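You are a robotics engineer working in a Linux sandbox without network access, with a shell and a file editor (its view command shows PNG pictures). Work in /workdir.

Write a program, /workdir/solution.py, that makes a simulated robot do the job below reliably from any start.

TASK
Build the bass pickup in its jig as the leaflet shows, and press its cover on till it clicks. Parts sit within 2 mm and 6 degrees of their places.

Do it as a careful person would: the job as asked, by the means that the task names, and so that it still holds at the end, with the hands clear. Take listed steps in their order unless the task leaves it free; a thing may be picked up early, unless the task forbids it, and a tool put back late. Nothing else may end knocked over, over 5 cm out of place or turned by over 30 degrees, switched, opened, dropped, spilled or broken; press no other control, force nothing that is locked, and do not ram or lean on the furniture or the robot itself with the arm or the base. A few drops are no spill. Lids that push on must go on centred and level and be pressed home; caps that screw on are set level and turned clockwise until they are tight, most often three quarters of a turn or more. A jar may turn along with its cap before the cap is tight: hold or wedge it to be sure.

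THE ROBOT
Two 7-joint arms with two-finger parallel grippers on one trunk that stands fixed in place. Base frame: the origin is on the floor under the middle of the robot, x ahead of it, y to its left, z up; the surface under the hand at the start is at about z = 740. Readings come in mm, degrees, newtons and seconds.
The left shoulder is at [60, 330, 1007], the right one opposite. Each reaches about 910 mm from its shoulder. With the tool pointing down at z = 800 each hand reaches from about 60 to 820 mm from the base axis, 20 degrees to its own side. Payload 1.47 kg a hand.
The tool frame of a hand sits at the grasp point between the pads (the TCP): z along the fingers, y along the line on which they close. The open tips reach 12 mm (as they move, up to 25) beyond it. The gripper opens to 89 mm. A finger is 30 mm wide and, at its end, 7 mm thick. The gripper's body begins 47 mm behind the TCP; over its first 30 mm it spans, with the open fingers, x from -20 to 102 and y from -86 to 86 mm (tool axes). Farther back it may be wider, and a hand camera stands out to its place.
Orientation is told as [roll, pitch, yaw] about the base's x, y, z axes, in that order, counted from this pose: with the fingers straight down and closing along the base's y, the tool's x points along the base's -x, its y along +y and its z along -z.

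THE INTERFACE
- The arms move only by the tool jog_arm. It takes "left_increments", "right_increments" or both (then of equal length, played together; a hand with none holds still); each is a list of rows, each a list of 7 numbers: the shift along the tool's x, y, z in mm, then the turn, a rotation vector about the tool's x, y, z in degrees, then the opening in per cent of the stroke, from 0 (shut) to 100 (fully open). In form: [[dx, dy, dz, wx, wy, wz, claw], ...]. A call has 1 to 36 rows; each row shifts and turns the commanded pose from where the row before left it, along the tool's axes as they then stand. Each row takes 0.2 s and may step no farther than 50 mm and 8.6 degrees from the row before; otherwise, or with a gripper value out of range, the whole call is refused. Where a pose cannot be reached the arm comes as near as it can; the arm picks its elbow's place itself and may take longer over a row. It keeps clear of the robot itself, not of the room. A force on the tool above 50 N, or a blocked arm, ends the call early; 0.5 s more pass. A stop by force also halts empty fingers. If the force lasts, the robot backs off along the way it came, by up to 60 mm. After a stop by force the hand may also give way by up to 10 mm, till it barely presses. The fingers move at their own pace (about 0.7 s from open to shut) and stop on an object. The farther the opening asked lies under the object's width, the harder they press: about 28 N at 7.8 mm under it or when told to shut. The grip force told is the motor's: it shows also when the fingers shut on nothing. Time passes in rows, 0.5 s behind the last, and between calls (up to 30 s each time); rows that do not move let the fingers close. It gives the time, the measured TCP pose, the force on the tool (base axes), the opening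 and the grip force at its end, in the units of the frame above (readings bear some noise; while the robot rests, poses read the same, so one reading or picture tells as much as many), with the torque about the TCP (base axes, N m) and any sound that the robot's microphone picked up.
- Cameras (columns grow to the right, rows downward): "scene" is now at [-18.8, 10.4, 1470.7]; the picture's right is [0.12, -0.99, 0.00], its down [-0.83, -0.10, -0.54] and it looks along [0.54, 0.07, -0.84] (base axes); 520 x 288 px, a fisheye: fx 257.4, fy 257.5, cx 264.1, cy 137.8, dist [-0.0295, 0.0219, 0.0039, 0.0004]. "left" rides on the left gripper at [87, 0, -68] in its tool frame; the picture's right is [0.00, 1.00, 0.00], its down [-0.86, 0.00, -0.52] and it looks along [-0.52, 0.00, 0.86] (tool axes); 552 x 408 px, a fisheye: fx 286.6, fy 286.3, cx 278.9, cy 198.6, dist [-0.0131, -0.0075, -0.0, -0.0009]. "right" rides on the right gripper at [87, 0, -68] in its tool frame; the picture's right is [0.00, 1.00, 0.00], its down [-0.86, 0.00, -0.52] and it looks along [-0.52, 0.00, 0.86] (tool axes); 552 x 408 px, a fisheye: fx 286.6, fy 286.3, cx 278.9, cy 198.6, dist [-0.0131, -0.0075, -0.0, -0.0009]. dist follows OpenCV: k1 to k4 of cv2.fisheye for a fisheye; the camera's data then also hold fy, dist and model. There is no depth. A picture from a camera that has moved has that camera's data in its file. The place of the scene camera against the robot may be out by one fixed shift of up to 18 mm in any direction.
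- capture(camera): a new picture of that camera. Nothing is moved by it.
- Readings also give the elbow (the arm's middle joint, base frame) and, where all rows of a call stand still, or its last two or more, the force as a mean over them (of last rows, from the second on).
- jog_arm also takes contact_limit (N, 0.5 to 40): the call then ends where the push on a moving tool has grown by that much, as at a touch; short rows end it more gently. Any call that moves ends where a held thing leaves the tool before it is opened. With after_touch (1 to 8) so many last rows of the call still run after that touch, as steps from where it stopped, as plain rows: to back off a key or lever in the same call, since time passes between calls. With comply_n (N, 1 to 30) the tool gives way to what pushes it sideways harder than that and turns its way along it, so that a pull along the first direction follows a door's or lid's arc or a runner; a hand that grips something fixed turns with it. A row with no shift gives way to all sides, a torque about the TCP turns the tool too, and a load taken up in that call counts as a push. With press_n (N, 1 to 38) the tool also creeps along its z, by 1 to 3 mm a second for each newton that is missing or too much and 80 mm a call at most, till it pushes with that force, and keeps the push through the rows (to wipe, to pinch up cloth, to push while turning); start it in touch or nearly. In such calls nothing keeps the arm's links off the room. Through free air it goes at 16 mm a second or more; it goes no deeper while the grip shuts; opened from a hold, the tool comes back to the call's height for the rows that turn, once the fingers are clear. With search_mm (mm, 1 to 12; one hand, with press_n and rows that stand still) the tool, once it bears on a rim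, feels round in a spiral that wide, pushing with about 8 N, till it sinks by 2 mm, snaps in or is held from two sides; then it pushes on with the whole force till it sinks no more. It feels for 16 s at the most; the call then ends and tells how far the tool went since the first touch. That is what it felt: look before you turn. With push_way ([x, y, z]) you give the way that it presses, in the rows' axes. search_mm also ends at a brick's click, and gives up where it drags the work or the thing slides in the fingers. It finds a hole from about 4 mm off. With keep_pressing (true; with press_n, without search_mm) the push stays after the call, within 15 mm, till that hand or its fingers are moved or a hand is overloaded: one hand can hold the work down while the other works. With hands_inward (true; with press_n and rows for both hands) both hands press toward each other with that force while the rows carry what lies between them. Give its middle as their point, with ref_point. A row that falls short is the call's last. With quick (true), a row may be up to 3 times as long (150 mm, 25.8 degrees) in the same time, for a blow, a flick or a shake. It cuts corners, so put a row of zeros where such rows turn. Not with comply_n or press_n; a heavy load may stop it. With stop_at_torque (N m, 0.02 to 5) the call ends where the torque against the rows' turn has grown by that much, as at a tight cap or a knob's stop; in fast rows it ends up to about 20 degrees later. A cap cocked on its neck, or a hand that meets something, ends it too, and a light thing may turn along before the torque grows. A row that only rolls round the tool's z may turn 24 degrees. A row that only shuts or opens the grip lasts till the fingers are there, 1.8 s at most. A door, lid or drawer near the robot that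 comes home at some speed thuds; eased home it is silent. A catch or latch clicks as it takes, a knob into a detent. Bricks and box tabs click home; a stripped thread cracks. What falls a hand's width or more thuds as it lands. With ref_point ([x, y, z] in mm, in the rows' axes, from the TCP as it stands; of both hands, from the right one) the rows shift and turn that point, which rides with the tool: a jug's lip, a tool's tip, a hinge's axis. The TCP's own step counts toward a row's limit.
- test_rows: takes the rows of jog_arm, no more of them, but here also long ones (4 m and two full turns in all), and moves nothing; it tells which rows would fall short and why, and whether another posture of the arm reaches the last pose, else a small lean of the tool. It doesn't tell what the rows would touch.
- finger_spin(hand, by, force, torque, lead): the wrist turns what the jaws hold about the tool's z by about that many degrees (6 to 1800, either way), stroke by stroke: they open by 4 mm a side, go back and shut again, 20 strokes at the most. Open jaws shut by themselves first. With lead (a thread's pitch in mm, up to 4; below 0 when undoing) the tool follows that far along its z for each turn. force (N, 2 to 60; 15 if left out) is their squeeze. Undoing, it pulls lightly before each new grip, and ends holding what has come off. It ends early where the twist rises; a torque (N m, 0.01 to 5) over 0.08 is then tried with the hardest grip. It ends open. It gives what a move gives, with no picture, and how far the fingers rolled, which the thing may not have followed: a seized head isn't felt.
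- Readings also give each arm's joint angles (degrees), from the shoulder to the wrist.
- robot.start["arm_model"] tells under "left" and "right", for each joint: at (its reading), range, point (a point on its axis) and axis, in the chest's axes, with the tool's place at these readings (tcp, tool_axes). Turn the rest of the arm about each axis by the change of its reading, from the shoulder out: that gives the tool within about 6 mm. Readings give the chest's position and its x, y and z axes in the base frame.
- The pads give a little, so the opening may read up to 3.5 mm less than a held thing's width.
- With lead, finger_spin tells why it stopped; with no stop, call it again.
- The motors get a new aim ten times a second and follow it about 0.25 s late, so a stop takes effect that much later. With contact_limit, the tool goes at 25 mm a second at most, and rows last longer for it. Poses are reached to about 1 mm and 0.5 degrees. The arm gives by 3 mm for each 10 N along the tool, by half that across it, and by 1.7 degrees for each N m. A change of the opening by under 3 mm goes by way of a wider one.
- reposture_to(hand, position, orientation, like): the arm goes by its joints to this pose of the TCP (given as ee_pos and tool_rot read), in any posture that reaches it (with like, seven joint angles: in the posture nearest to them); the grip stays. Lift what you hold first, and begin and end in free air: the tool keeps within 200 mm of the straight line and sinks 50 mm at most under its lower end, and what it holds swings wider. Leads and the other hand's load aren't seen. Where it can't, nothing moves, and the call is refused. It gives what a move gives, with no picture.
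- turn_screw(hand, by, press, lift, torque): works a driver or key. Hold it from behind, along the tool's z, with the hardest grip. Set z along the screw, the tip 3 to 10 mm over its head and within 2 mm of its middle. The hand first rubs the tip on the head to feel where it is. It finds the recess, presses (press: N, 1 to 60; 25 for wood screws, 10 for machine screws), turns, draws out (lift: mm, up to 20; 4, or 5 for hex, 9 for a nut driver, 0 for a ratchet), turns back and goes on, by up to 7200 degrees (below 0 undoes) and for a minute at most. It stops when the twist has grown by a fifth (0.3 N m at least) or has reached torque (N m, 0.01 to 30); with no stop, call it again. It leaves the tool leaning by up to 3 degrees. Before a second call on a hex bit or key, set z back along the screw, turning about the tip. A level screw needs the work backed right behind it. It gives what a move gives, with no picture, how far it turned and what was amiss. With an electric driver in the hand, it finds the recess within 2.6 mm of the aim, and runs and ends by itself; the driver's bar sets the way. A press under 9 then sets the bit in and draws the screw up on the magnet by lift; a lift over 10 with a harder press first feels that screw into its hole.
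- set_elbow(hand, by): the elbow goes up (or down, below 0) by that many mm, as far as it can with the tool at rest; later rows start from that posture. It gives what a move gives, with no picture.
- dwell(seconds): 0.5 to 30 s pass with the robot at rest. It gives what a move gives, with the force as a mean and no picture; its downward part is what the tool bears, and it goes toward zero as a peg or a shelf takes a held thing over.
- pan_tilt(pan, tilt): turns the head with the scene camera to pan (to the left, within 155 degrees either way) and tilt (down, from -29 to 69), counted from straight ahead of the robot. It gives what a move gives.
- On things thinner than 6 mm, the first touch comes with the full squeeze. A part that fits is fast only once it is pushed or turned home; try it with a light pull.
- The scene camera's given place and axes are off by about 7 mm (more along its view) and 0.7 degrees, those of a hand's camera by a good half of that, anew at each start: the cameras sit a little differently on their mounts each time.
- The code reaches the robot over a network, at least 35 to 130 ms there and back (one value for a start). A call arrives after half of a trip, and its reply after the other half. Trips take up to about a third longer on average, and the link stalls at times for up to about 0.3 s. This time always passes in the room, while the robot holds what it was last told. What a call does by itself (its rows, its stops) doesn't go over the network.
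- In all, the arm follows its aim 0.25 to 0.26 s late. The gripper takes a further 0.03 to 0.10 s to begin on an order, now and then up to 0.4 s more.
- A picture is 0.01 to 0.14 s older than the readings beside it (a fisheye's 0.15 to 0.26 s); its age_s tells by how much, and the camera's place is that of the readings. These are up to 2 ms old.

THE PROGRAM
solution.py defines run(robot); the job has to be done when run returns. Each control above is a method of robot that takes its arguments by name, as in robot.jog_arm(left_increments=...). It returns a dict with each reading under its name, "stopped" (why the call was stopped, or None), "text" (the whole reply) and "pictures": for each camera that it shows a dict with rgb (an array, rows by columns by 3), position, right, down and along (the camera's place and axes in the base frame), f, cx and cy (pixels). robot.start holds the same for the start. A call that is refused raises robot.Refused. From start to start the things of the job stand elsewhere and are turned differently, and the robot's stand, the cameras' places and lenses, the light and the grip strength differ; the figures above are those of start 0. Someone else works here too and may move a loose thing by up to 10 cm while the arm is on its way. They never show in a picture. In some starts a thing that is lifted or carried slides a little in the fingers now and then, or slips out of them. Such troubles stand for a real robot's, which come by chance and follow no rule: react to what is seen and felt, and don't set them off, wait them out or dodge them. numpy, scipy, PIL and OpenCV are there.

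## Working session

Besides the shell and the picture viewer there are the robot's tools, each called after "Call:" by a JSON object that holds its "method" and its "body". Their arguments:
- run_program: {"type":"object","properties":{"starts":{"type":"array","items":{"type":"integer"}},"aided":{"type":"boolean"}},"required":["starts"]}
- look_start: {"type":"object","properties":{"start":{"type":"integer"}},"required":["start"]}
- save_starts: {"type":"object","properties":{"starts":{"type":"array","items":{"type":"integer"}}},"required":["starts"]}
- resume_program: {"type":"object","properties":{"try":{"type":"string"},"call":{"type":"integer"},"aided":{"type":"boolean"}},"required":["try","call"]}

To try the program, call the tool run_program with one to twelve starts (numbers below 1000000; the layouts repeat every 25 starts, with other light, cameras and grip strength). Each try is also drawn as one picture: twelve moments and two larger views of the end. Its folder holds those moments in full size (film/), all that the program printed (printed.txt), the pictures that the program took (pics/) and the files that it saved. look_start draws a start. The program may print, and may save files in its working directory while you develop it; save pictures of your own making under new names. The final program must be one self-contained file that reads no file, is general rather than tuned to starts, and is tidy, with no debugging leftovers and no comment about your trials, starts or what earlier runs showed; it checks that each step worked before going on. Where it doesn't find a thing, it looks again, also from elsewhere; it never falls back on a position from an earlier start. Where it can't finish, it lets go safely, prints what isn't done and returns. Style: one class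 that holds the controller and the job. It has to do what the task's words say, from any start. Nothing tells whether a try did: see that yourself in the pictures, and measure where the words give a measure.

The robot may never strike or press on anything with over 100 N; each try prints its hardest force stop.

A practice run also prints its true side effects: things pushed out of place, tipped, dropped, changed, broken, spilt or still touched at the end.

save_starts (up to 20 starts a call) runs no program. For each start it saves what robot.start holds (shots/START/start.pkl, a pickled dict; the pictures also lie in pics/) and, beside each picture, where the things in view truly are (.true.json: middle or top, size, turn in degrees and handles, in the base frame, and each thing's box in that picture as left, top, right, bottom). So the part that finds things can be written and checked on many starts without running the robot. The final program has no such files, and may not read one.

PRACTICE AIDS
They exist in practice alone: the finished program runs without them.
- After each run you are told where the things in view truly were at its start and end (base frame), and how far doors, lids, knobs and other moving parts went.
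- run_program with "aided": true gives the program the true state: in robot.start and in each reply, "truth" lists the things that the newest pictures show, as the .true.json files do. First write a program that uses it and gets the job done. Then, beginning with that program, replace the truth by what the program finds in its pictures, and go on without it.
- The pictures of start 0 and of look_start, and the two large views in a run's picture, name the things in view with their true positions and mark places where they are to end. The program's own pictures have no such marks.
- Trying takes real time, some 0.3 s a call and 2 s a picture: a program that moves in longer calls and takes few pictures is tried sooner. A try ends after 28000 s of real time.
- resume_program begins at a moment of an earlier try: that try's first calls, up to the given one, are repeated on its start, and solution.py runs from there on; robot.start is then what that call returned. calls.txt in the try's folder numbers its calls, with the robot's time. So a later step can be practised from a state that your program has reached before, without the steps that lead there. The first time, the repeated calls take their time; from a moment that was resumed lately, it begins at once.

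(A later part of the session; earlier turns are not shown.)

```bash
cd /workdir; cat src/c_motion* src/d_vision*
```

```text
    # ------------------------------------------------------------------ motion

    def call(self, control, **arguments):
        reply = getattr(self.robot, control)(**arguments)
        self.readings.update(reply)
        self.heard += str(reply.get("heard", ""))
        return reply

    def pose(self, hand):
        roll, pitch, yaw = self.readings[hand + "_tool_rot"]
        return tool(self.readings[hand + "_ee_pos"], yaw, pitch, roll)

    def opening(self, hand):
        return self.readings[hand + "_opening"]

    def forget_aim(self, hand, doubt):
        self.aim[hand], self.doubt[hand] = self.pose(hand), SCATTER * doubt

    def correct_aim(self, hand):
        """Kalman update of the commanded pose, about which the arm's joints stick and slip."""
        aim, pose, doubt = self.aim[hand], self.pose(hand), self.doubt[hand]
        miss = np.r_[pose[:3, 3] - aim[:3, 3], untwist(pose @ inv(aim))[3:]]
        if norm(miss[:3]) > 4:
            return self.forget_aim(hand, 2)
        gain = doubt @ inv(doubt + SCATTER)
        change = gain @ miss
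        self.aim[hand] = twist(np.r_[0, 0, 0, change[3:]]) @ aim
        self.aim[hand][:3, 3] = aim[:3, 3] + change[:3]
        self.doubt[hand] = doubt - gain @ doubt

    def move(self, hand, *path, opening=None, step=40., rest=1, **options):
        """Takes the tool straight through the poses of path. Returns why it stopped short, or None."""
        if opening is not None:
            self.claw[hand] = float(np.clip(100 * opening / STROKE, 0, 100))
        rows, aims = [], [self.aim[hand]]
        for goal in path:
            origin = aims[-1]
            way = untwist(inv(origin) @ goal)
            count = int(max(1, np.ceil(norm(way[:3]) / step), np.ceil(np.degrees(norm(way[3:])) / 7)))
            for i in range(1, count + 1):
                row = untwist(inv(aims[-1]) @ origin @ twist(way * i / count))
                row = np.round(np.r_[row[:3], np.degrees(row[3:])], 1)
                rows.append(row.tolist() + [self.claw[hand]])
                aims.append(aims[-1] @ twist(np.r_[row[:3], np.radians(row[3:])]))
        rows += [[0.] * 6 + [self.claw[hand]]] * rest
        for first in range(0, len(rows), 36):
            reply = self.call("jog_arm", **{hand + "_increments": rows[first:first + 36]}, **options)
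            stop = reply["stopped"] or next((key for key in reply if "out of reach" in key), None)
            if stop:
                break
        lever = np.eye(6)
        lever[:3, 3:] = np.cross(aims[-1][:3, 3] - aims[0][:3, 3], np.eye(3))
        self.doubt[hand] = lever @ self.doubt[hand] @ lever.T + SCATTER / 500
        self.aim[hand] = aims[-1]
        if stop or "press_n" in options:
            self.forget_aim(hand, 1 if stop else 30)
        elif norm(reply[hand + "_wrist_force"]) < 3:
            self.correct_aim(hand)
        if self.load and self.load.hand == hand:
            self.lost = self.pose(hand)
            if self.opening(hand) < 3:
                kind, self.load = self.load.kind, None
                self.set_fingers(hand, 12)        # lest the part is carried off by a thin edge
                raise Setback(f"the {kind} slipped out of the fingers")
        return stop

    def go(self, hand, *path, **options):
        """A move through free air: any stop is a setback."""
        stop = self.move(hand, *path, **options)
        if stop:
            raise Setback(stop)

    def feel(self, hand, goal, limit=3., step=1.):
        """Goes gently toward goal and tells whether something was touched on the way."""
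        stop = self.move(hand, goal, step=step, rest=0, contact_limit=limit)
        if stop and "as much as was asked" not in stop:
            raise Setback(stop)
        return bool(stop)

    def set_fingers(self, hand, opening):
        self.move(hand, opening=opening, rest=3)

    def rise(self, hand, height=TRAVEL_Z):
        """Straight up, slowly at first."""
        for dz, step in ((8, 2), (np.inf, 25)):
            dz = min(dz, height - self.aim[hand][2, 3])
            if dz > 1:
                if self.move(hand, raised(self.aim[hand], dz), step=step, rest=0):
                    self.go(hand, raised(self.aim[hand], min(dz, max(0, height - self.aim[hand][2, 3]))), step=step)

    def wrist_turn(self, hand, pose):
        """The tool's yaw, counted from the one that puts the camera straight away from the shoulder."""
        return wrap(heading(pose[:3, 1]) + 90 - heading(pose[:3, 3] - SHOULDER[hand]))

    def stretch(self, hand, pose):
        """How far the wrist is from the shoulder at a tool pose."""
        flange = pose[:3, 3] - 247 * pose[:3, 2]
        inward = SHOULDER[hand] - flange
        inward = inward - pose[:3, 2] * (inward @ pose[:3, 2])
        return norm(flange + 76 * inward / norm(inward) - SHOULDER[hand])

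    def in_reach(self, hand, pose):
        return abs(self.wrist_turn(hand, pose)) < (130 if tilt(pose) < 55 else 45) and all(
            200 < self.stretch(hand, raised(pose, dz)) < REACH for dz in (0, max(0, TRAVEL_Z - pose[2, 3])))

    def drawn_in(self, hand, pose):
        """A tool pose, drawn toward the shoulder till it is in reach and clear of the leaflet."""
        leaflet = [points_of([item]) for item in self.things if item.kind == "leaflet"]
        inward = apply(frame(yaw=heading(SHOULDER[hand] - pose[:3, 3])), (4, 0, 0))
        while self.stretch(hand, pose) > REACH or (leaflet and self.clearance(pose, 0, leaflet[0]) < 1.5):
            pose = shifted(pose, inward)
        return pose

    def aloft(self, hand, pose):
        """A tool pose, raised to where the fingers or their load may cross the table."""
        height = TRAVEL_Z
        if self.load and self.load.hand == hand:
            underside = apply(pose @ self.load.pose, SHAPES[self.load.kind].corners)[:, 2].min()
            near_jig = np.clip((190 - apart(pose, self.jig[hand])) / 40, 0, 1)
            height = pose[2, 3] - underside + self.table(hand) + 36 + 20 * near_jig * bool(self.built)
        return raised(pose, max(0, height - pose[2, 3]))

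    def travel(self, hand, goal, opening=None):
        """Over the table to goal, with the other arm parked and the wrist turning the way that it can."""
        self.park(HANDS[hand == "left"])
        self.parked[hand] = False
        if apart(self.aim[hand], goal) > 12 or norm(untwist(inv(self.aim[hand]) @ goal)[3:]) > .2:
            self.rise(hand, self.aloft(hand, self.aim[hand])[2, 3])
            ends = self.aim[hand], goal
            yaws = [self.wrist_turn(hand, end) + heading(end[:3, 3] - SHOULDER[hand]) + 180 for end in ends]
            leans = [untwist(inv(tool((0, 0, 0), yaw)) @ end)[3:] for yaw, end in zip(yaws, ends)]
            count = int(max(norm(ends[1][:3, 3] - ends[0][:3, 3]) / 33, abs(yaws[1] - yaws[0]) / 6.3,
                            np.degrees(norm(leans[1] - leans[0])) / 5)) + 1
            path = [tool((1 - t) * ends[0][:3, 3] + t * ends[1][:3, 3], (1 - t) * yaws[0] + t * yaws[1])
                    @ twist(np.r_[0, 0, 0, (1 - t) * leans[0] + t * leans[1]])
                    for t in np.arange(1, count + 1) / count]
            path = [self.drawn_in(hand, self.aloft(hand, pose)) for pose in path]
            self.go(hand, *path, opening=opening, rest=2)
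            if np.allclose(path[-1], goal, atol=.01):
                return
        self.go(hand, goal, opening=opening, step=20, rest=2)

    def repose(self, hand, pose, joints):
        """Takes the arm by its joints to a tool pose, in the posture nearest to the given one."""
        angles = Rotation.from_matrix(pose[:3, :3] * (-1, 1, -1)).as_euler("xyz", degrees=True)
        self.call("reposture_to", hand=hand, position=pose[:3, 3].tolist(), orientation=angles.tolist(),
                  like=list(joints))
        self.forget_aim(hand, 1)

    def pose_at(self, hand, joints):
        """The tool pose at some joint angles."""
        arm = self.robot.start["arm_model"][hand]
        pose = frame(arm["tcp"])
        pose[:3, :3] = np.transpose(arm["tool_axes"])
        for angle, point, axis in zip(np.radians(joints - arm["at"])[::-1], arm["point"][::-1], arm["axis"][::-1]):
            pose = frame(point) @ twist(np.r_[0, 0, 0, angle * np.array(axis)]) @ inv(frame(point)) @ pose
        return shifted(pose, self.readings["chest position"])

    def untangle(self, hand):
        """Lifts an arm that has wound itself up, and unwinds its joints bit by bit."""
        now = np.array(self.readings[hand + "_joint angles"])
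        high, ready = now.copy(), np.array(PARK_JOINTS)
        high[[1, 3]] = ready[[1, 3]] = 0, 100
        for a, b in ((now, high), (high, ready)):
            for joints in np.linspace(a, b, int(abs(b - a).max() / 25) + 2)[1:]:
                self.repose(hand, self.pose_at(hand, joints), joints.tolist())

    def park(self, hand):
        """Puts the arm aside, elbow up and wrist in the middle of its range."""
        if self.parked[hand]:
            return
        with suppress(Setback):       # a joint at its end may hinder the rise, but not a change of posture
            self.rise(hand, TRAVEL_Z + 20)
        try:
            self.repose(hand, tool(PARK[hand], 180), PARK_JOINTS)
        except self.robot.Refused:
            self.untangle(hand)
            self.repose(hand, tool(PARK[hand], 180), PARK_JOINTS)
        self.parked[hand] = True

    # ------------------------------------------------------------------ seeing

    def look(self, hand):
        self.call("dwell", seconds=.5)
        return self.view(hand, self.robot.capture(camera=hand)["pictures"][hand], self.pose(hand), self.opening(hand))

    def view(self, hand, picture, pose, opening):
        light = ((picture["rgb"] / 255.) ** 2.2).astype("f4")
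        return Record(hand=hand, lens=picture, tool=pose, opening=opening, light=light,
                      table_blue=np.percentile(np.log(light[::4, ::4] + .004) @ COLOUR_AXES[1], 92))

    def camera(self, view):
        return view.tool @ self.mount[view.hand]

    def project(self, view, points):
        """Pixels of points that are given in the camera's frame."""
        lens = view.lens
        radius = np.hypot(points[..., 0], points[..., 1]) + 1e-9
        angle = np.arctan2(radius, points[..., 2])
        scale = angle * np.polyval([*lens["dist"][::-1], 1], np.minimum(angle, 1.3) ** 2) / radius
        return points[..., :2] * scale[..., None] * (lens["f"], lens["fy"]) + (lens["cx"], lens["cy"])

    def in_sight(self, view, points):
        """Which points (camera frame) lie in the picture, and neither behind the gripper nor the jig nor the coils."""
        pixels, size = self.project(view, points), np.array(view.light.shape[1::-1])
        seen = (abs(pixels - size / 2) < size / 2 - 5).all(-1) & (norm(pixels - size / 2, axis=-1) < .52 * size[0])
        mount = self.mount[view.hand]
        rays = points @ mount[:3, :3].T
        seen &= rays[..., 2] > -.4 * rays[..., 0]
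        gap, tip = view.opening / 2, fingertip(view.opening)
        for side in (-1, 1):
            for corners in (((-17, gap + .5, -70), (17, gap + 17, tip + 2)), ((-25, gap, -70), (25, 90, tip - 36))):
                seen &= passes(mount, points, np.multiply(corners, (1, side, 1)))
        if self.jig:
            eye = inv(self.jig[view.hand]) @ self.camera(view)
            seen &= passes(eye, points, [(-75, -56, -30), (75, 44, 3)]) | (apply(eye, points)[..., 2] > -5)
            if len(self.built) > 3:
                seen &= passes(eye, points, [(-39, -22, 3), (39, 22, 20)])
        return seen

    def trace(self, view, edges, pose, reach):
        """Seeks each edge point of a model across its edge, within reach pixels.

        Returns the points that should show (own and camera frame), how their pixels move across the edge
        with a shift in the camera's frame, and how far off the edges were found (nan: not found).
        """
        relative = inv(self.camera(view)) @ pose
        toward = (inv(relative)[:3, 3] - edges[:, :3]) * (1, 1, edges[:, 5].any())
        facing = (toward * edges[:, 3:6]).sum(1) / norm(toward, axis=1)
        points = apply(relative, edges[:, :3])
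        steep = norm(np.cross(edges[:, 6:9] @ relative[:3, :3].T, points), axis=1) > .2 * norm(points, axis=1)
        shown = (facing > edges[:, -2]) & (facing < edges[:, -1]) & steep & self.in_sight(view, points)
        edges, points = edges[shown], points[shown]
        if not shown.any():
            return points, points, points, np.zeros(0)
        pixels = self.project(view, points)
        slopes = (self.project(view, points[:, None] + .01 * np.eye(3)) - pixels[:, None]) / .01
        outward, along = (np.einsum("nk,nkp->np", edges[:, i:i + 3] @ relative[:3, :3].T, slopes) for i in (3, 6))
        along /= norm(along, axis=1, keepdims=True)
        across = along[:, ::-1] * (-1, 1)
        across *= np.sign((across * outward).sum(1, keepdims=True))
        steps = np.arange(-reach - 2, reach + 2.1, .25)
        probes = (pixels[:, None] + steps[:, None] * across[:, None])
        profile = sum(cv2.remap(view.light, (probes + side * along[:, None]).astype("f4"), None, cv2.INTER_CUBIC)
                      for side in (-.7, 0, .7)) / 3
        tint = abs(view.table_blue - np.log(profile.clip(0) + .004) @ COLOUR_AXES[1] - GREY)
        profile = np.dstack([profile / (profile.mean(1, keepdims=True) + .004) @ COLOUR_AXES.T, tint])
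        rise = 4 * gaussian_filter1d((profile * edges[:, None, 9:12]).sum(2), 2, order=1)
        peaks = (rise > np.roll(rise, 1, 1)) & (rise >= np.roll(rise, -1, 1)) & (abs(steps) <= reach)
        best = np.argmax(peaks * rise * (1 - .5 * (steps / reach) ** 2), 1).clip(1, len(steps) - 2)
        before, peak, after = (rise[np.arange(len(best)), best + i] for i in (-1, 0, 1))
        offset = steps[best] + .125 * (before - after) / np.minimum(before - 2 * peak + after, -1e-9)
        offset[(peak < .025) | (abs(offset) > reach)] = np.nan
        return edges[:, :3], points, np.einsum("nkp,np->nk", slopes, across), offset

    def fit(self, views, edges, guess, spread, reaches=(6, 4, 2.5, 1.5, 1.5), calibrate=False):
        """The pose at which a thing's edges match the views, and the share of its edges that do.

        spread tells how far it may be from guess (3 shifts, 3 turns, in its own frame).
        With calibrate, the camera's mount is fitted too.
        """
        hand, pose = views[0].hand, guess
        units = np.tile([1] * 3 + [np.pi / 180] * 3, 2)
        spread = np.r_[spread, (4, 4, 4, 1, 1, 1) if calibrate else (1e-6,) * 6] * units
        mount = self.mount[hand]
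        for reach in reaches:
            rows, offsets = [], []
            for view in views:
                own, points, slope, offset = self.trace(view, edges, pose, reach)
                turned = slope @ (inv(self.camera(view)) @ pose)[:3, :3]
                rows.append(np.c_[turned, np.cross(own, turned), -slope, -np.cross(points, slope)] * spread)
                offsets.append(offset)
            rows, offsets = np.vstack(rows), np.concatenate(offsets)
            found = np.isfinite(offsets)
            rows, change = rows[found], np.zeros(12)
            strayed = np.r_[untwist(inv(guess) @ pose), untwist(inv(mount) @ self.mount[hand])] / spread
            for scale in (reach, reach / 3, reach / 5, reach / 5):
                weighted = rows.T * 2 / (1 + ((offsets[found] - rows @ change) / scale) ** 2)
                change = np.linalg.solve(weighted @ rows + np.eye(12), weighted @ offsets[found] - strayed)
            pose = pose @ twist((change * spread)[:6])
            if calibrate:
                self.mount[hand] = self.mount[hand] @ twist((change * spread)[6:])
        near = np.maximum(.6, .4 * norm(rows[:, :3] / spread[:3], axis=1))
        return pose, (abs(offsets[found] - rows @ change) < near).sum() / max(len(offsets), 20)

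    def slopes(self, views, corner, cell, size, z):
        """A map of the plane at height z, merged from the views: where and which way its colours change."""
        spots = np.meshgrid(*[low + cell * (np.arange(count // 4) * 4 + 1.5) for low, count in zip(corner, size)], [z])
        spots = np.stack(spots, -1)[:, :, 0]
        field, weights = np.zeros((6, size[1], size[0]), "f4"), .01
        for view in views:
            points = apply(inv(self.camera(view)), spots)
            weight = self.in_sight(view, points) * np.exp(-(norm(spots - self.camera(view)[:3, 3], axis=-1) ** 2
                                                            - (self.camera(view)[2, 3] - z) ** 2) / 130 ** 2)
            weight, pixels = (cv2.resize(a.astype("f4"), size) for a in (weight, self.project(view, points)))
            light = cv2.GaussianBlur(view.light, (0, 0), .5 * cell)
            colours = np.log(cv2.remap(light, pixels, None, cv2.INTER_LINEAR) + .004) @ COLOUR_AXES.T.astype("f4")
            tint = abs(view.table_blue - colours[..., 1] - GREY).astype("f4")
            for i, colour in enumerate((colours[..., 0], colours[..., 1], tint)):
                dx, dy = (cv2.Sobel(colour, -1, *way, scale=1 / 8) for way in ((1, 0), (0, 1)))
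                field[2 * i:2 * i + 2] += np.array([dx, dy]) * (weight / np.sqrt(dx * dx + dy * dy + .008))
            weights = weights + weight
        return field / weights

    def seek(self, views, kind, edges, foot):
        """Rough poses, best first, of things of a kind that stand at the height foot."""
        model = SHAPES[kind]
        nadirs = np.array([self.camera(view)[:2, 3] for view in views])
        cell, corner = max(1.5, model.size[0] / 50), nadirs.min(0) - 200
        width, height = (4 * int(extent / cell / 4) for extent in nadirs.max(0) + 200 - corner)
        edges = edges[abs(edges[:, 2] - model.face) < 3]
        half = int(norm(edges[:, :2], axis=1).max() / cell) + 1
        field = self.slopes(views, corner, cell, (width, height), foot + model.face)
        field = np.pad(field, [(0, 0), (half, half), (half, half)])
        edges = edges[::1 + len(edges) // 90]
        best, yaws = np.zeros((2, height, width), "f4")
        for yaw in model.yaws:
            turn, score = frame(yaw=yaw)[:2, :2].T, np.zeros_like(best)
            places = np.round(edges[:, :2] @ turn / cell).astype(int) + half
            shares = (edges[:, 9:12, None] * (edges[:, 3:5] @ turn)[:, None]).reshape(-1, 6) / abs(edges[:, 9:12]).sum()
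            for i, channel in np.argwhere(shares):
                x, y = places[i]
                cv2.scaleAdd(field[channel, y:y + height, x:x + width], shares[i, channel], score, score)
            yaws[score > best], best = yaw, np.maximum(best, score)
        peaks = np.argwhere((best == cv2.dilate(best, np.ones((9, 9)))) & (best > .25))
        return [(frame((*(corner + cell * np.array([x, y])), foot), yaws[y, x]), best[y, x])
                for y, x in sorted(peaks, key=lambda peak: -best[tuple(peak)])]

    def colours(self, view, points):
        """The logarithm of the colour at some points."""
        pixels = self.project(view, apply(inv(self.camera(view)), points)).astype("f4")
        return np.log(cv2.remap(view.light, pixels[None], None, cv2.INTER_LINEAR)[0] + .004)

    def warmth(self, view, points):
        """How much warmer than the table's the colour at some points is."""
        return view.table_blue - self.colours(view, points) @ COLOUR_AXES[1]

    def showing(self, views, pose, count=2):
        """The views that show a place best."""
        views = [view for view in views if self.in_sight(view, apply(inv(self.camera(view)), pose[:3, 3]))]
        return sorted(views, key=lambda view: apart(self.camera(view), pose))[:count]

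    def has_colour(self, view, item):
        model = SHAPES[item.kind]
        face = [(x * model.size[0], y * model.size[1], model.face) for x in (-.22, 0, .22) for y in (-.3, .3)]
        return (abs(self.warmth(view, apply(item.pose, face)) - model.warmth) < .4).mean() >= .5

    def looks_like(self, view, item):
        """Whether a part has its colour; the bar must also be dark, and a fallen pole gleam from end to end."""
        def brightness(points):
            return self.colours(view, apply(item.pose, points)) @ COLOUR_AXES[0]

        if item.kind == "fallen pole":
            ray = apply(inv(item.pose), self.camera(view)[:3, 3])
            ray /= norm(ray[1:])
            across, crest = np.array([0, ray[2], -ray[1]]), ray * (0, 4.5, 4.5) + (0, 0, 4.75)
            points = [crest + (x, 0, 0) + y * across
                      for x in (-16, -8, -4, 0, 4, 8, 16) for y in (-7, -4, -2, -1, 0, 1, 2, 4, 7)]
            bright = brightness(points).reshape(7, 9)
            gleam, sides = bright[:, 2:-2].max(1), np.c_[bright[:, :2].min(1), bright[:, -2:].min(1)]
            grey = abs(self.warmth(view, apply(item.pose, points)) - GREY).reshape(7, 9)[:, 2:-2] < .4
            return (grey[1:-1].mean() > .8 and np.ptp(gleam[1:-1]) < .6
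                    and np.median((gleam[:, None] - sides)[1:-1], 0).min() > .3
                    and all(gleam[i] < gleam[3] - .5 or grey[i].mean() < .5 for i in (0, -1)))
        model = SHAPES[item.kind]
        top = np.array([(x, y * model.size[1], model.face) for x in range(-28, 29, 7) for y in (-.2, 0, .2)])
        if item.kind == "fallen coil":
            return np.median(self.warmth(view, apply(item.pose, top))) > COPPER
        if "bar" in item.kind:
            top = top[self.in_sight(view, apply(inv(self.camera(view)) @ item.pose, top))]
            dark = np.median(brightness(rectangle(80, 37, 3, BRIGHTER)[:, :3])) - .5
            return len(top) > 12 and (
                (brightness(top) < dark) & (abs(self.warmth(view, apply(item.pose, top)) - GREY) < .3)).mean() > .8
        return self.has_colour(view, item)

    def stands_free(self, view, item):
        """Whether enough table shows round a thing of a plain shape to tell it from a shadow or a glint."""
        around = rectangle(*SHAPES[item.kind].size[:2] + 14, 0, BLUER)[:, :3]
        return (self.warmth(view, apply(item.pose, around)) < .35).mean() >= {"pole": .2, "bar": .7}.get(item.kind, 0)

    def find(self, views, kind, count, others, foot, on=None):
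        """Up to count things of a kind that stand at the height foot, clear of the others and perhaps on a thing."""
        found, model = [], SHAPES[kind]
        places = ((pose, score) for pose, score in self.seek(views, kind, model.edges, foot)
                  if all(beside(other, pose[:3, 3]) > 2 for other in found + others)
                  and (not on or beside(on, pose[:3, 3]) < 2)
                  and (not self.jig or abs(pose[1, 3] - self.jig["left"][1, 3]) < BENCH))
        for pose, score in islice(places, count + 12):
            near = [views] if kind == "leaflet" else [[view] for view in self.showing(views, raised(pose, model.face))]
            for shown in near:
                fitted, match = self.fit(shown, model.edges, pose, model.spread)
                item = thing(kind, fitted)
                if match * score > model.least and (not model.warmth or self.has_colour(shown[0], item)
                                                    and (on or self.stands_free(shown[0], item))):
                    found.append(thing(kind, level(fitted)))
                    break
            if len(found) == count:
                break
        return found

    def rests(self, item, others):
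        """Whether a part could lie as it seems to: neither inside of the other things nor afloat over them."""
        table, points = self.table("left"), points_of(others)
        under = [face_of(other)[2, 3] - 3 * (other.kind in ("jig", "baseplate")) for other in others
                 if beside(other, item.pose[:3, 3]) < -3 and item.kind != "cover"
                 and not (item.kind == "pole" and other.kind in ("coil", "pole"))]
        support = points[beside(item, points) < 3, 2].max(initial=table)
        return (item.pose[2, 2] > .6 and item.pose[2, 3] > max(under + [table - 2]) - 2.5
                and table - 4 < corners_of(item)[:, 2].min() < support + 4)

    def search(self, views, kind, others, count):
        """Parts of a kind that lie anyhow, as after a fall, each with how well it matches in count views."""
        twins = [face_of(other)[:3, 3] for other in others if other.kind in kind]
        face, spread, places, found = frame((0, 0, SHAPES[kind].face)), ASTRAY[kind], [], []
        looks = LOOKS[kind] if kind in ("bar", "fallen pole") else LOOKS[kind][-1:]
        for view, dz, hint in product(views, (0, 10, 20, 30, 40), HINTS[kind]):
            eye = self.camera(view)[:3, 3]
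            for pose, score in self.seek([view], kind, hint, self.table(view.hand) + dz)[:20]:
                ray = (pose @ face)[:3, 3] - eye
                if (all(norm(np.cross(ray, twin - eye)) > 7 * norm(ray) for twin in twins)
                        and self.looks_like(view, thing(kind, pose))):
                    places.append((score - min(apart(pose, self.lost), 200) / 1000, view, pose))
        slants = [(0, 0)] + [(0, -15), (0, 15)] * (spread[3] > 5) + [(-15, 0), (15, 0)] * (spread[4] > 5)
        for score, view, pose in sorted(places, key=lambda place: -place[0])[:30]:
            shown = self.showing([other for other in views if other.hand == view.hand], pose @ face, count)
            for edges, slant in product(looks, slants * (len(shown) > 1)):
                guess = self.fit([view], edges, pose @ face @ frame((0, 0, 0), 0, *slant) @ inv(face), spread)[0]
                fitted, match = self.fit(shown, edges, guess, spread, (8, 6, 4, 2.5, 1.5, 1.5))
                item = thing(kind, fitted, astray=True)
                if (match > (.62 if kind == "pole" else .45) and self.rests(item, others)
                        and sum(self.looks_like(other, item) for other in shown) >= max(2, len(shown) / 2)):
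                    found.append((match, item))
        return found
```

```bash
cd /workdir; cat src/e_plan*
```

```text
    # ------------------------------------------------------------------ knowing the table

    def table(self, hand):
        return self.jig[hand][2, 3] - JIG_FLOOR

    def viewpoint(self, hand, spot, turn=0., lean=12.):
        """The tool pose that puts the camera at spot, leaning outward as far as the reach demands."""
        bearing = heading(np.subtract(spot, SHOULDER[hand]))
        for outward in range(0, 41, 5):
            pose = frame(yaw=bearing, pitch=-outward) @ tool((0, 0, 0), 180 + turn, lean)
            pose = shifted(pose, spot - (pose @ self.mount[hand])[:3, 3])
            pose = raised(pose, max(0, TABLE + 80 - pose[2, 3]))
            if self.in_reach(hand, pose):
                return pose

    def look_from(self, hand, spots):
        views = []
        for spot in spots:
            pose = self.viewpoint(hand, *spot)
            if pose is not None:
                self.travel(hand, self.drawn_in(hand, pose), STROKE)
                views.append(self.look(hand))
        return views

    def look_round(self, place, hand=None):
        """Close views of a place from all round."""
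        hand = hand or min(HANDS, key=lambda hand: norm(place[:3, 3] - SHOULDER[hand]))
        radial = frame((*place[:2, 3], TABLE + JIG_FLOOR + 10), heading(place[:3, 3] - SHOULDER[hand]))
        return self.look_from(hand, [(apply(radial, spot), turn, lean) for spot, turn, lean in ROUND_VIEWS])

    def find_jig(self):
        """Finds the jig, and calibrates both hand cameras on it."""
        for hand, x, y in (("left", 660, 40), ("right", 660, -120), ("left", 660, 220), ("left", 520, 40)):
            views = self.look_from(hand, [((x, y, TABLE + 280),)])
            found = self.find(views, "jig", 1, [], TABLE + JIG_FLOOR)
            if found:
                break
        else:
            raise Setback("the jig is not to be seen")
        rough, jigs = found[0].pose, {}
        for hand in (hand, HANDS[hand == "left"]):
            radial = frame(rough[:3, 3], heading(rough[:3, 3] - SHOULDER[hand]))
            views = self.look_from(hand, [(apply(radial, spot), turn, lean) for spot, turn, lean in JIG_VIEWS])
            rough, match = self.fit(views, SHAPES["jig"].edges, rough, (10, 10, 5, .05, .05, 3),
                                    (24, 16, 12, 8, 5, 3, 2, 1.5, 1.5), calibrate=True)
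            if match < .6:
                raise Setback("the jig does not show clearly")
            jigs[hand] = rough
        self.jig = jigs

    def survey(self):
        """Looks over the table and notes all that stands on it; once more from elsewhere if a part is missing."""
        wanted, views = sorted(kind for kind, _ in self.todo), []
        rounds = {"left": ((-110, 90), (-110, 280), (70, 280), (70, 90)),
                  "right": ((-110, -70), (-110, -260), (70, -260), (70, -70))}
        for dx, dy in ((0, 0), (-60, 75)):
            for hand in sorted(HANDS, key=self.parked.get):
                spots = [self.jig[hand][:3, 3] + (x + dx, y + dy * np.sign(y), 240) for x, y in rounds[hand]]
                views += self.look_from(hand, [(spot, 0, lean) for spot, lean in zip(spots, (12, 12, 25, 25))])
            self.things, self.surveyed = self.identify(views, wanted), views
            if wanted == sorted(item.kind for item in self.things if item.kind in PARTS):
                break
        kind = self.todo[0][0]
        if self.tries > 1:            # a part that has given trouble may not stand as it seems to
            self.things = [item for item in self.things if item.kind != kind or apart(item.pose, self.lost) > 6]
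        if sum(item.kind == kind for item in self.things) < wanted.count(kind):
            self.things += self.find_stray(kind)

    def find_stray(self, kind):
        """Seeks from close by a part that does not stand on the table: where it was lost, then wherever it may be."""
        def matches(views, count):
            found = [entry for form in PARTS if kind in form for entry in self.search(views, form, others, count)]
            return sorted(found, key=lambda entry: -entry[0])

        def places():
            if self.lost[2, 3] > 0:
                yield self.lost
            yield from (item.pose for _, item in matches(self.surveyed, 2))

        others, visited, best = self.standing(), [], (.55 if self.tries < 4 else .45, None)
        aside = self.chance.uniform(-20, 20, 3) * (self.tries > 2)
        for place in places():
            if len(visited) < 5 and all(apart(place, other) > 30 for other in visited):
                visited.append(place)
                best = max([best] + matches(self.look_round(shifted(place, aside)), 4), key=lambda entry: entry[0])
                if best[0] > .72:
                    break
        return [self.settled(best[1], others)] if best[1] else []

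    def settled(self, item, others):
        """A part that seems to lie level, set exactly on what bears it."""
        points, bottom, table = points_of(others), item.pose[2, 3], self.table("left")
        support = points[(beside(item, points) < 0) & (points[:, 2] < bottom + 3), 2].max(initial=table)
        doubt = 3 if support == table or item.kind == "fallen pole" else 1.8 * (item.kind != "baseplate")
        if abs(bottom - support) < doubt and tilt(item.pose) < 4:
            item.pose = raised(level(item.pose), support - bottom)
        return item

    def identify(self, views, wanted):
        table, things = self.table("left"), [thing("jig", self.jig["left"])]
        for kind in ("holder", "cover", "baseplate", "rest", "coil", "pole", "bar"):
            count = wanted.count(kind) if kind in PARTS else 1
            for rest in [item for item in things if item.kind == "rest" and kind == "bar" and count]:
                bars = self.find(views, kind, 1, [], table + 14, rest)
                things, count = things + bars, count - len(bars)
            if count:
                things += self.find(views, kind, count, things, table)
        return things + self.find(views, "leaflet", 1, [], table)

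    def still_there(self, view, item):
        """Corrects a thing's pose from a new view, if it is still about where it was."""
        for edges in LOOKS[item.kind]:
            pose, match = self.fit([view], edges, item.pose, STANDING)
            if match > (.45 if item.astray else .65):
                item.pose = raised(pose, (item.pose[2, 3] - pose[2, 3]) / 2)
                return True
        return self.has_colour(view, item) if "pole" in item.kind else item.astray and self.looks_like(view, item)

    # ------------------------------------------------------------------ planning

    def standing(self):
        """All the things, and the seated parts too."""
        return self.things + [thing(item.kind, self.jig["left"] @ item.pose) for item in self.built]

    def obstacles(self, item, things=None):
        """The points of the other things that the gripper could meet at a thing."""
        points = points_of([other for other in things or self.standing() if other is not item])
        high = points[:, 2] > item.pose[2, 3] + 40
        return points[norm(points[:, :2] - item.pose[:2, 3], axis=1) < np.where(high, 230, 125)]

    def lowest(self, pose, opening):
        """The height of the fingers' lowest corner."""
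        corners = list(product((-13, 13), (-opening / 2 - 5, opening / 2 + 5), [fingertip(opening)]))
        return apply(pose, corners)[:, 2].min()

    def clearance(self, pose, opening, obstacles):
        """The least gap between the gripper (pads, their ribs, body) and the obstacles."""
        x, y, z = apply(inv(pose), obstacles).T
        gap, tip = opening / 2, fingertip(max(opening - 6, 0))
        boxes = (0, 15, gap + 7, tip), (0, 8.5, gap + 14, tip - 6.5), (31, 81, 90, -42)
        return min(np.max([abs(x - middle) - length, abs(y) - width, z - end], 0).min(initial=99)
                   for middle, length, width, end in boxes)

    def stance(self, hand, poses, opening, obstacles):
        """Of some tool poses, the cost and the pose of the easiest and safest; the cost is inf if none will do."""
        best = np.inf, None
        for pose in poses:
            bottom = min(self.lowest(pose, opening) + 1.5, apply(pose, GRIPPER_BODY)[:, 2].min() - 8)
            if bottom > self.table(hand) and self.in_reach(hand, pose):
                gap = self.clearance(pose, opening, obstacles)
                cost = 12 / max(min(gap, 8), .1) + (self.wrist_turn(hand, pose) / 90) ** 2
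                if gap > .9 and cost < best[0]:
                    best = cost, pose
        return best

    def grips(self, kind):
        """The ways to hold a part, best first: their cost, and the part's pose in the tool's frame.

        After setbacks, chance has a say, so that a grip that fails is not tried over and over.
        """
        part, grips = PARTS[kind], [(-50, RIGHTING)] * (kind == "fallen pole")
        for tips, lean, shift, yaw in product(part.tips, part.leans, part.shifts, part.across):
            length, width = SHAPES[kind].size[:2][::-1 if yaw else 1]
            if abs(shift) < length / 2 + 11.5:
                pads = frame((shift + lean / 16, 0, -fingertip(width)))
                cost = tips - part.tips[0] + lean / 6 + 3 * (shift / max(part.shifts)) ** 2 + abs(shift) / 10
                grips.append((cost + 6 * (width > 60) + 3 * max(self.tries - 2, 0) * self.chance.random(),
                              inv(tool((0, 0, tips), yaw, lean) @ pads)))
        return sorted(grips, key=lambda grip: grip[0])

    def stance_at(self, hand, item, held, obstacles, margin=6.):
        """The cost and the tool pose of taking a part, or of putting it down."""
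        poses = [item.pose @ frame(yaw=turn) @ inv(held) for turn in PARTS[item.kind].turns]
        return self.stance(hand, poses, grip_width(item.kind, held) + margin, obstacles)

    def seating(self, hand, kind, seat, held, spare=1.):
        """The cost of seating a held part, with some height to spare under the fingers, and the part's pose then."""
        part, width, jig = PARTS[kind], SHAPES[kind].size[1], self.jig[hand]
        sunk = raised(seat, part.caught - seat[2, 3])
        if grip_width(kind, held) > width or self.lowest(sunk @ inv(held), width) < max(part.floor, 2.5) + spare:
            return np.inf, None
        poses = [jig @ raised(sunk, 3) @ frame(yaw=turn) @ inv(held) for turn in part.turns]
        cost, pose = self.stance(hand, poses, width + 6, self.obstacles(thing(kind, jig @ sunk), [
            item for item in self.things if not item.astray]))
        return cost, None if pose is None else raised(pose @ held, seat[2, 3] - part.caught - 3)

    def plan(self, item, seat):
        """The best way to take a part, or None. It is direct if the same grip serves to seat it, or to stand it up.

        The fingers meet a part squarely, or else they level it or turn it as they shut.
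        """
        best, obstacles, upright = None, self.obstacles(item), level(unrolled(item))
        targets = [(0, item.pose), (6, upright)] if tilt(item.pose) > 6 else [(0, item.pose)]
        if item.kind == "fallen pole":
            targets += [(abs(skew) / 2, item.pose @ frame(yaw=skew)) for skew in (-8, 8, -17, 17)]
        for (cost, held), hand, (awry, target) in product(self.grips(item.kind), HANDS, targets):
            if (best and best.cost < cost + awry + 3) or (awry and held is RIGHTING):
                continue
            span = 2 * abs(apply(held @ inv(target) @ item.pose, SHAPES[item.kind].corners)[:, 1]).max()
            margin = 6 + max(span - grip_width(item.kind, held), 0)
            taking, pose = self.stance_at(hand, thing(item.kind, target), held, obstacles, margin)
            if pose is not None:
                held = inv(pose) @ unrolled(item) if target is upright else held
                seating = 0 if "fallen" in item.kind else self.seating(hand, item.kind, seat, held)[0]
                total = cost + awry + taking + min(seating, 50) + self.parked[hand]
                if not best or total < best.cost:
                    best = Record(item=item, hand=hand, held=held, pose=pose, margin=margin, cost=total,
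                                  direct=held is RIGHTING if "fallen" in item.kind else seating < np.inf)
        return best

    def room(self, item, others):
        """The gap between a level thing and the nearest of some others' points."""
        heights = others[:, 2] - item.pose[2, 3]
        return beside(item, others[(heights > -.5) & (heights < 40)]).min(initial=99)

    def bare(self, item):
        """Whether the last survey showed nothing but table where a thing would stand."""
        views = self.showing(self.surveyed, item.pose)
        points = apply(item.pose, SHAPES[item.kind].corners[::2] * 1.2 + np.sign(SHAPES[item.kind].corners[::2]) * 10)
        return bool(views) and (self.warmth(views[0], np.vstack([points, item.pose[:3, 3]])) < .45).all()
```

```bash
cd /workdir; cat src/f_job*
```

```text
    # ------------------------------------------------------------------ handling

    def come_over(self, hand, item, pose, opening):
        """Brings the tool over a pose at a thing, looking on the way whether that is still there."""
        top = max(self.table(hand) + 32, corners_of(item)[:, 2].max() + 7)
        self.lost = item.pose
        for dz, gap in ((TRAVEL_Z - pose[2, 3], STROKE), (top - self.lowest(pose, opening), opening)):
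            before = item.pose
            self.travel(hand, lifted(pose, dz), gap)
            if not self.still_there(self.look(hand), item):
                raise Setback(f"the {item.kind} is no longer where it was")
            pose = level(item.pose) @ inv(level(before)) @ pose
        return pose

    def take(self, plan):
        """Grips a part and lifts it."""
        item, hand, width = plan.item, plan.hand, grip_width(plan.item.kind, plan.held)
        grasp = self.come_over(hand, item, plan.pose, width + plan.margin)
        if self.clearance(grasp, width + plan.margin, self.obstacles(item)) < 0:
            raise Setback(f"there is no room for the fingers at the {item.kind}")
        self.go(hand, lifted(grasp, self.aim[hand][2, 3] - grasp[2, 3] - 4), step=3)
        touched = self.feel(hand, grasp, step=1.5)
        short = self.pose(hand)[2, 3] - grasp[2, 3]
        if touched or short > .8 and self.feel(hand, raised(grasp, -.7 * short)):
            if self.pose(hand)[2, 3] > grasp[2, 3] + (2.5 if item.astray else 1.2):
                raise Setback(f"the fingers met something beside the {item.kind}")
            self.move(hand, raised(self.aim[hand], .5), rest=0)
        self.set_fingers(hand, 0)
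        if not width - 4.5 < self.opening(hand) < width + 1.5:
            self.set_fingers(hand, max(width, self.opening(hand)) + 6)
            raise Setback(f"the fingers missed the {item.kind}")
        held = inv(self.pose(hand)) @ grasp @ plan.held
        held[1, 3] = plan.held[1, 3]
        self.things = [other for other in self.things if other is not item]
        self.load = Record(kind=item.kind, hand=hand, pose=held, origin=self.pose(hand) @ held)
        self.go(hand, raised(self.aim[hand], 6), step=2, rest=0)

    def see_load(self):
        """Looks how the part lies in the fingers, where it can slide and swivel between the pads."""
        load, view = self.load, self.look(self.load.hand)
        pinch, expected = frame((0, 0, fingertip(self.opening(load.hand)) - 3)), view.tool @ load.pose
        if load.kind == "pole":
            guesses, spread = [raised(expected, -dz) for dz in (0, 3, 6)], (1, 1, 1.2, 1, 1, .5)
        else:
            guesses = [view.tool @ pinch @ frame((x, 0, z), pitch=swivel) @ inv(pinch) @ load.pose
                       for x, z, swivel in product((0, -4, 4, -8, 8), (0, 3, 6), (0, -7, 7, -15, 15))]
            spread = 1.5, .3, .8, 1, 3, .5
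        best = 0, None
        for guess in guesses:
            pose, match = self.fit([view], HELD[load.kind], guess, spread)
            if match > best[0] + .1:
                best = match, pose
            if match > .65:
                break
        match, pose = best
        if match < .5:
            raise Setback(f"the {load.kind} does not show in the fingers")
        if load.kind == "pole":
            # Its distance from the camera does not show, so a larger shift is taken for a slide downward.
            ray = pose[:3, 3] - self.camera(view)[:3, 3]
            ray /= norm(ray[:2])
            away = (pose - expected)[:2, 3] @ ray[:2]
            pose = shifted(pose, ray * (np.clip(away, -.6, .6) - away))
        load.pose = inv(view.tool) @ pose

    def let_go(self):
        hand, width = self.load.hand, grip_width(self.load.kind, self.load.pose)
        self.set_fingers(hand, width + 6)
        self.load = None
        self.go(hand, lifted(self.aim[hand], 12), step=3, rest=0)

    def free_spot(self, seat, rest):
        """Where the held part may go on the table, rest telling how it meets it: the thing and the tool pose there.

        It must have room, and lie so that it can go on from there; failing that it goes back where it was.
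        """
        load, hand, others = self.load, self.load.hand, points_of(self.things)
        spots = sorted(product((-100, -125, -150, -175), range(-270, 241, 30)),
                       key=lambda spot: abs(spot[0] + 125) + abs(self.jig[hand][1, 3] + spot[1]))
        for gap, (x, y), yaw in product((35, 25, 12)[load.kind not in ON_EDGE:], spots, (90, 45, 135, 0, 180)):
            item = thing(load.kind, frame(self.jig[hand][:3, 3] + (x, y, -JIG_FLOOR), yaw), "fallen" in load.kind)
            if self.room(item, others) > gap and self.bare(item):
                pose = self.stance_at(hand, thing(item.kind, item.pose @ rest), load.pose, self.obstacles(item))[1]
                if pose is not None and (load.kind in ON_EDGE or getattr(self.plan(item, seat), "direct", False)):
                    return item, pose
        return thing(load.kind, load.origin, True), load.origin @ inv(load.pose)

    def put_down(self, seat):
        """Sets the held part on the table. One that stood on its edge is set down aslant, so that it sinks flat."""
        load, hand = self.load, self.load.hand
        aslant = load.kind in ON_EDGE and grip_width(load.kind, load.pose) < 60
        item, pose = self.free_spot(seat, ASLANT if aslant else np.eye(4))
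        self.travel(hand, lifted(pose, 14))
        if self.feel(hand, lifted(pose, -5), 2):
            self.move(hand, raised(self.aim[hand], .3), rest=0)
        self.let_go()
        if "fallen" in load.kind:
            self.survey()
        else:
            self.things.append(item)

    def slide(self, item, goals):
        """Slides a part, under the shut fingers, through some level poses. Returns the hand that did it."""
        model, options = SHAPES[item.kind], []
        own = apply(item.pose, model.solid[model.solid[:, 2] > model.face + 5])
        way = (goals[-1] - item.pose)[:3, 3] * (1, 1, 0)
        obstacles = np.vstack([own, *(self.obstacles(item) - np.linspace([0 * way], [way], 2 + int(norm(way) / 12)))])
        asides = [aside for aside in (0, -5, 5, -8.5, 8.5) if abs(aside) < model.size[1] / 2 + 3.5]
        for hand, lean, along, aside in product(HANDS, (0, 10, 20, 28), (0, -.2, .2), asides):
            spot, tip = (along * model.size[0], aside, 2), frame((13 * (lean > 0), 0, -fingertip(0)))
            poses = [level(face_of(item)) @ tool(spot, turn, lean) @ tip for turn in range(0, 360, 15)]
            cost, pose = self.stance(hand, [pose for pose in poses if self.in_reach(hand, shifted(pose, way))],
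                                     0, obstacles)
            if pose is not None:
                options.append((cost + lean / 5 + abs(aside) ** 2 / 25 + 20 * abs(along), hand, pose))
        if not options:
            raise Setback(f"the {item.kind} is out of the fingers' reach")
        _, hand, pose = min(options, key=lambda option: option[0])
        pose = self.come_over(hand, item, pose, 0)
        self.go(hand, raised(pose, 3 + tilt(item.pose) / 3), step=3)
        self.feel(hand, raised(pose, -9), 2)
        touch = inv(level(item.pose)) @ self.aim[hand]
        self.move(hand, rest=3, press_n=5)
        touch[2, 3] = self.aim[hand][2, 3] - item.pose[2, 3]
        self.move(hand, *[raised(goal, item.pose[2, 3] - goal[2, 3]) @ touch for goal in goals], step=2, press_n=5)
        self.rise(hand)
        return hand

    def drag(self, item, seat):
        """Slides a part that cannot be gripped to where it can."""
        flat = raised(level(item.pose), max(corners_of(item)[:, 2].min(), self.table("left")) - item.pose[2, 3])
        things, self.things = self.things, [other for other in self.things if other is not item]
        others, ways = points_of(self.standing()), []
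        least = min(self.room(thing(item.kind, flat), others), 4) - .5
        for bearing in range(0, 360, 20):
            path = [shifted(flat, apply(frame(yaw=bearing), (distance, 0, 0)))
                    for distance in range(5, 21 if "pole" in item.kind else 81, 5)]
            gaps = [self.room(thing(item.kind, pose), others) for pose in path]
            for i in range(3, len(path), 3):      # the finger goes a step farther than the part must
                plan = min(gaps[:i + 1]) > least and self.plan(thing(item.kind, path[i - 1]), seat)
                if plan:
                    ways.append((plan.cost + i / 4 + 50 / np.clip(min(gaps[2:i + 1]), 1, 15), path[i]))
        self.things = things
        if not ways:
            raise Setback(f"the {item.kind} is out of the fingers' reach")
        self.slide(item, [min(ways, key=lambda way: way[0])[1]])
        self.survey()

    # ------------------------------------------------------------------ assembling

    def seat_of(self, kind, place):
        """A part's seat in the jig's frame, going by where the parts under it lie."""
        if kind == "pole":
            coil = level(min(self.built[2:4], key=lambda coil: abs(coil.pose[1, 3] - place[1])).pose)
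            return frame((*apply(coil, (place[0], 0, 0))[:2], place[2]))
        if self.built:
            plate = level(self.built[0].pose)
            return raised(plate, -plate[2, 3]) @ frame(place)
        return frame(place)

    def off_seat(self, item, seat):
        """How far a part's corners are beside their places, and over them; its pose is in the jig's frame."""
        corners = np.zeros((1, 3)) if item.kind == "pole" else SHAPES[item.kind].corners[::2]
        off = min((apply(inv(seat) @ item.pose @ frame(yaw=turn), corners) - corners for turn in (0, 180)), key=norm)
        return abs(off[:, :2]).max(), off[:, 2].max()

    def over_wood(self, hand, pose):
        """Shifts a tool pose so that the foot of the held pole shows against the jig's bare margin."""
        jig = self.jig[hand]
        eye, foot = (apply(inv(jig) @ pose, point) for point in (self.mount[hand][:3, 3], self.load.pose[:3, 3]))
        behind = foot + (foot - eye) * (3 - foot[2]) / (foot - eye)[2]
        spot = (63 * np.sign(apply(inv(jig), SHOULDER[hand])[0]), -8, 3)
        return self.drawn_in(hand, shifted(pose, jig[:3, :3] @ (spot - behind)))

    def insert(self, seat):
        """Lowers the held part into its seat, feeling round for the way in, and lets it go."""
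        load, hand, kind = self.load, self.load.hand, self.load.kind
        part, jig, width = PARTS[kind], self.jig[hand], SHAPES[kind].size[1]
        goal = self.seating(hand, kind, seat, load.pose, -.8)[1]
        if goal is not None:
            hover = raised(goal, part.entry + 10 - seat[2, 3]) @ inv(load.pose)
            self.travel(hand, self.over_wood(hand, raised(hover, 2)) if kind == "pole" else hover)
            self.see_load()
        if self.seating(hand, kind, seat, load.pose, -.8)[1] is None:
            raise Setback(f"the {kind} cannot be seated as it is held")
        pose = goal @ inv(load.pose)
        self.go(hand, raised(pose, part.entry + 10 - seat[2, 3]), step=15)
        end = max(-1, jig[2, 3] + part.floor - self.lowest(pose, width))
        height, reached = part.entry + 3 - seat[2, 3], {}
        for spot in FEELING + [None]:
            enough, spot = (part.sunk, spot) if spot else (part.caught, min(reached, key=reached.get))
            aside = shifted(pose, jig[:3, :3] @ (*spot, 0))
            self.go(hand, raised(aside, height), step=2)
            touched = self.feel(hand, raised(aside, end))
            reached[spot] = (self.pose(hand) @ load.pose)[2, 3] - jig[2, 3]
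            if touched:
                self.move(hand, raised(self.aim[hand], .5 if reached[spot] < enough else 3), step=1.5, rest=0)
            if reached[spot] < enough or not touched:
                return self.let_go()
            height = max(reached.values()) + 3 - seat[2, 3]
        raise Setback(f"the {kind} does not go into its seat")

    def push_home(self, item, seat):
        """Slides a part that has fallen on its seat, or beside it, the rest of the way."""
        goal = self.jig["left"] @ seat
        turn = wrap(heading(item.pose[:3, 0]) - heading(goal[:3, 0]) + 90) < 0
        goal = frame(goal[:3, 3], heading(item.pose[:3, 0])) if item.kind == "pole" else goal @ frame(yaw=180 * turn)
        hand = self.slide(item, [goal @ wiggle for wiggle in WIGGLE])
        self.things = [other for other in self.things if other is not item]
        return hand

    def inspect(self, hand, kind, seat):
        """Looks, if need be from several sides, whether a part is seated; returns its pose in the jig's frame."""
        jig = self.jig[hand]
        spread = {"pole": (.3, .3, 3, .1, .1, .1), "bar": (2, 2, .1, .1, .1, 2)}.get(kind, (2,) * 6)
        self.rise(hand, jig[2, 3] + 65)
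        self.set_fingers(hand, STROKE)
        for again in (False, True):
            views = self.look_round(jig @ seat, hand) if again else [self.look(hand)]
            pose, match = self.fit(views, SEATED[kind], jig @ seat, spread)
            item = thing(kind, inv(jig) @ pose)
            aside, over = self.off_seat(item, seat)
            shows = kind != "bar" or self.looks_like(views[0], thing(kind, pose))
            if shows and match > .45 and aside < 2.5 and over < (2.2 if kind == "pole" else 1.7):
                return item
        raise Setback(f"the {kind} does not sit in its seat")

    def press_cover(self):
        """Presses on the cover to both sides of the poles, with rising force, till it clicks."""
        top, options = level(self.built[-1].pose) @ frame((0, 0, 20 + fingertip(36))), []
        for hand, jig in self.jig.items():
            poses = [jig @ top @ tool((0, 0, 0), turn) for turn in (0, 180)]
            cost, pose = self.stance(hand, poses, 36, self.obstacles(thing("cover", jig), self.things))
            options.append((cost + self.parked[hand], hand, pose))
        _, hand, pose = min(options, key=lambda option: option[0])
        self.travel(hand, raised(pose, 6), 36)
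        self.feel(hand, raised(pose, -3))
        for force in (6, 12, 20, 30):
            self.move(hand, rest=6, press_n=force)
            if self.clicked():
                break
        self.rise(hand)
        if not self.clicked():
            raise Setback("the cover does not click")

    def clicked(self):
        return "snap" in self.heard or "click" in self.heard

    # ------------------------------------------------------------------ the job

    def choose(self, items, seat):
        """The plan for the part that is the easiest to take, or None."""
        best = None
        for plan in filter(None, (self.plan(item, seat) for item in sorted(items, key=lambda item: item.pose[0, 3]))):
            best = plan if not best or plan.cost < best.cost else best
            if best.cost < 9:
                break
        return best

    def step(self):
        """Brings the next part into its seat, or at least to a better place on the table."""
        kind = self.todo[0][0]
        items = [item for item in self.things if kind in item.kind]
        items = [item for item in items if item.astray] or items
        if not items:
            raise Setback(f"the {kind} is not to be seen")
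        steps, aside, over = [step for step in self.todo if step[0] == kind], np.inf, np.inf
        if items[0].astray and items[0].kind == kind:
            fallen = thing(kind, inv(self.jig["left"]) @ items[0].pose)
            steps.sort(key=lambda step: self.off_seat(fallen, self.seat_of(*step)))
            aside, over = self.off_seat(fallen, self.seat_of(*steps[0]))
        seat = self.seat_of(*steps[0])
        plan = self.choose(items, seat)
        if (aside < 2.5 and over < 2.2) or (aside < 25 and not plan and kind not in ("coil", "pole")):
            hand = self.push_home(items[0], seat)
        elif not plan:
            return self.drag(items[0], seat)
        else:
            self.take(plan)
            if plan.held is RIGHTING:
                self.load.kind, self.load.pose = "pole", self.load.pose @ UPRIGHT
                self.park(plan.hand)
                self.put_down(seat)
                self.park(plan.hand)
                return self.survey()
            if not plan.direct:
                return self.put_down(seat)
            hand, self.heard = plan.hand, ""
            self.insert(seat)
            if kind == "bar":         # the fingers do not fit into its channel, so it may have caught on an end
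                hand = self.push_home(thing(kind, self.jig["left"] @ seat, astray=True), seat)
        if kind == "bar":             # pushing it shifts the baseplate in its pocket
            self.built[0] = self.inspect(hand, "baseplate", np.eye(4))
        self.built.append(self.inspect(hand, kind, self.seat_of(*steps[0])))
        self.todo.remove(steps[0])
        self.tries = 0

    def free_hands(self):
        """Takes both arms aside, and puts down what is still held."""
        if self.load:
            hand = self.load.hand
            self.set_fingers(hand, 0)
            self.park(hand)
            if self.load:
                self.put_down(self.seat_of(*self.todo[0]))
        for hand in HANDS:
            self.park(hand)

    def build(self):
        """Works through the leaflet, looking over the table anew after each setback. Tells whether all is done."""
        known = False
        while self.tries < PATIENCE:
            self.tries += 1
            try:
                if not known:
                    self.free_hands()
                if not self.jig:
                    self.find_jig()
                if not self.todo:
                    self.press_cover()
                    return True
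                if not known:
                    self.survey()
                    known = True
                self.step()
            except Exception as trouble:
                print("Setback:", trouble)
                known = False
        return False

    def run(self):
        done = self.build()
        for _ in range(3):
            with suppress(Exception):
                self.free_hands()
        if done:
            print("The pickup is built and its cover has clicked.")
        else:
            print("Not done:", *[f"seating the {kind}," for kind, _ in self.todo], "pressing the cover home.")
```

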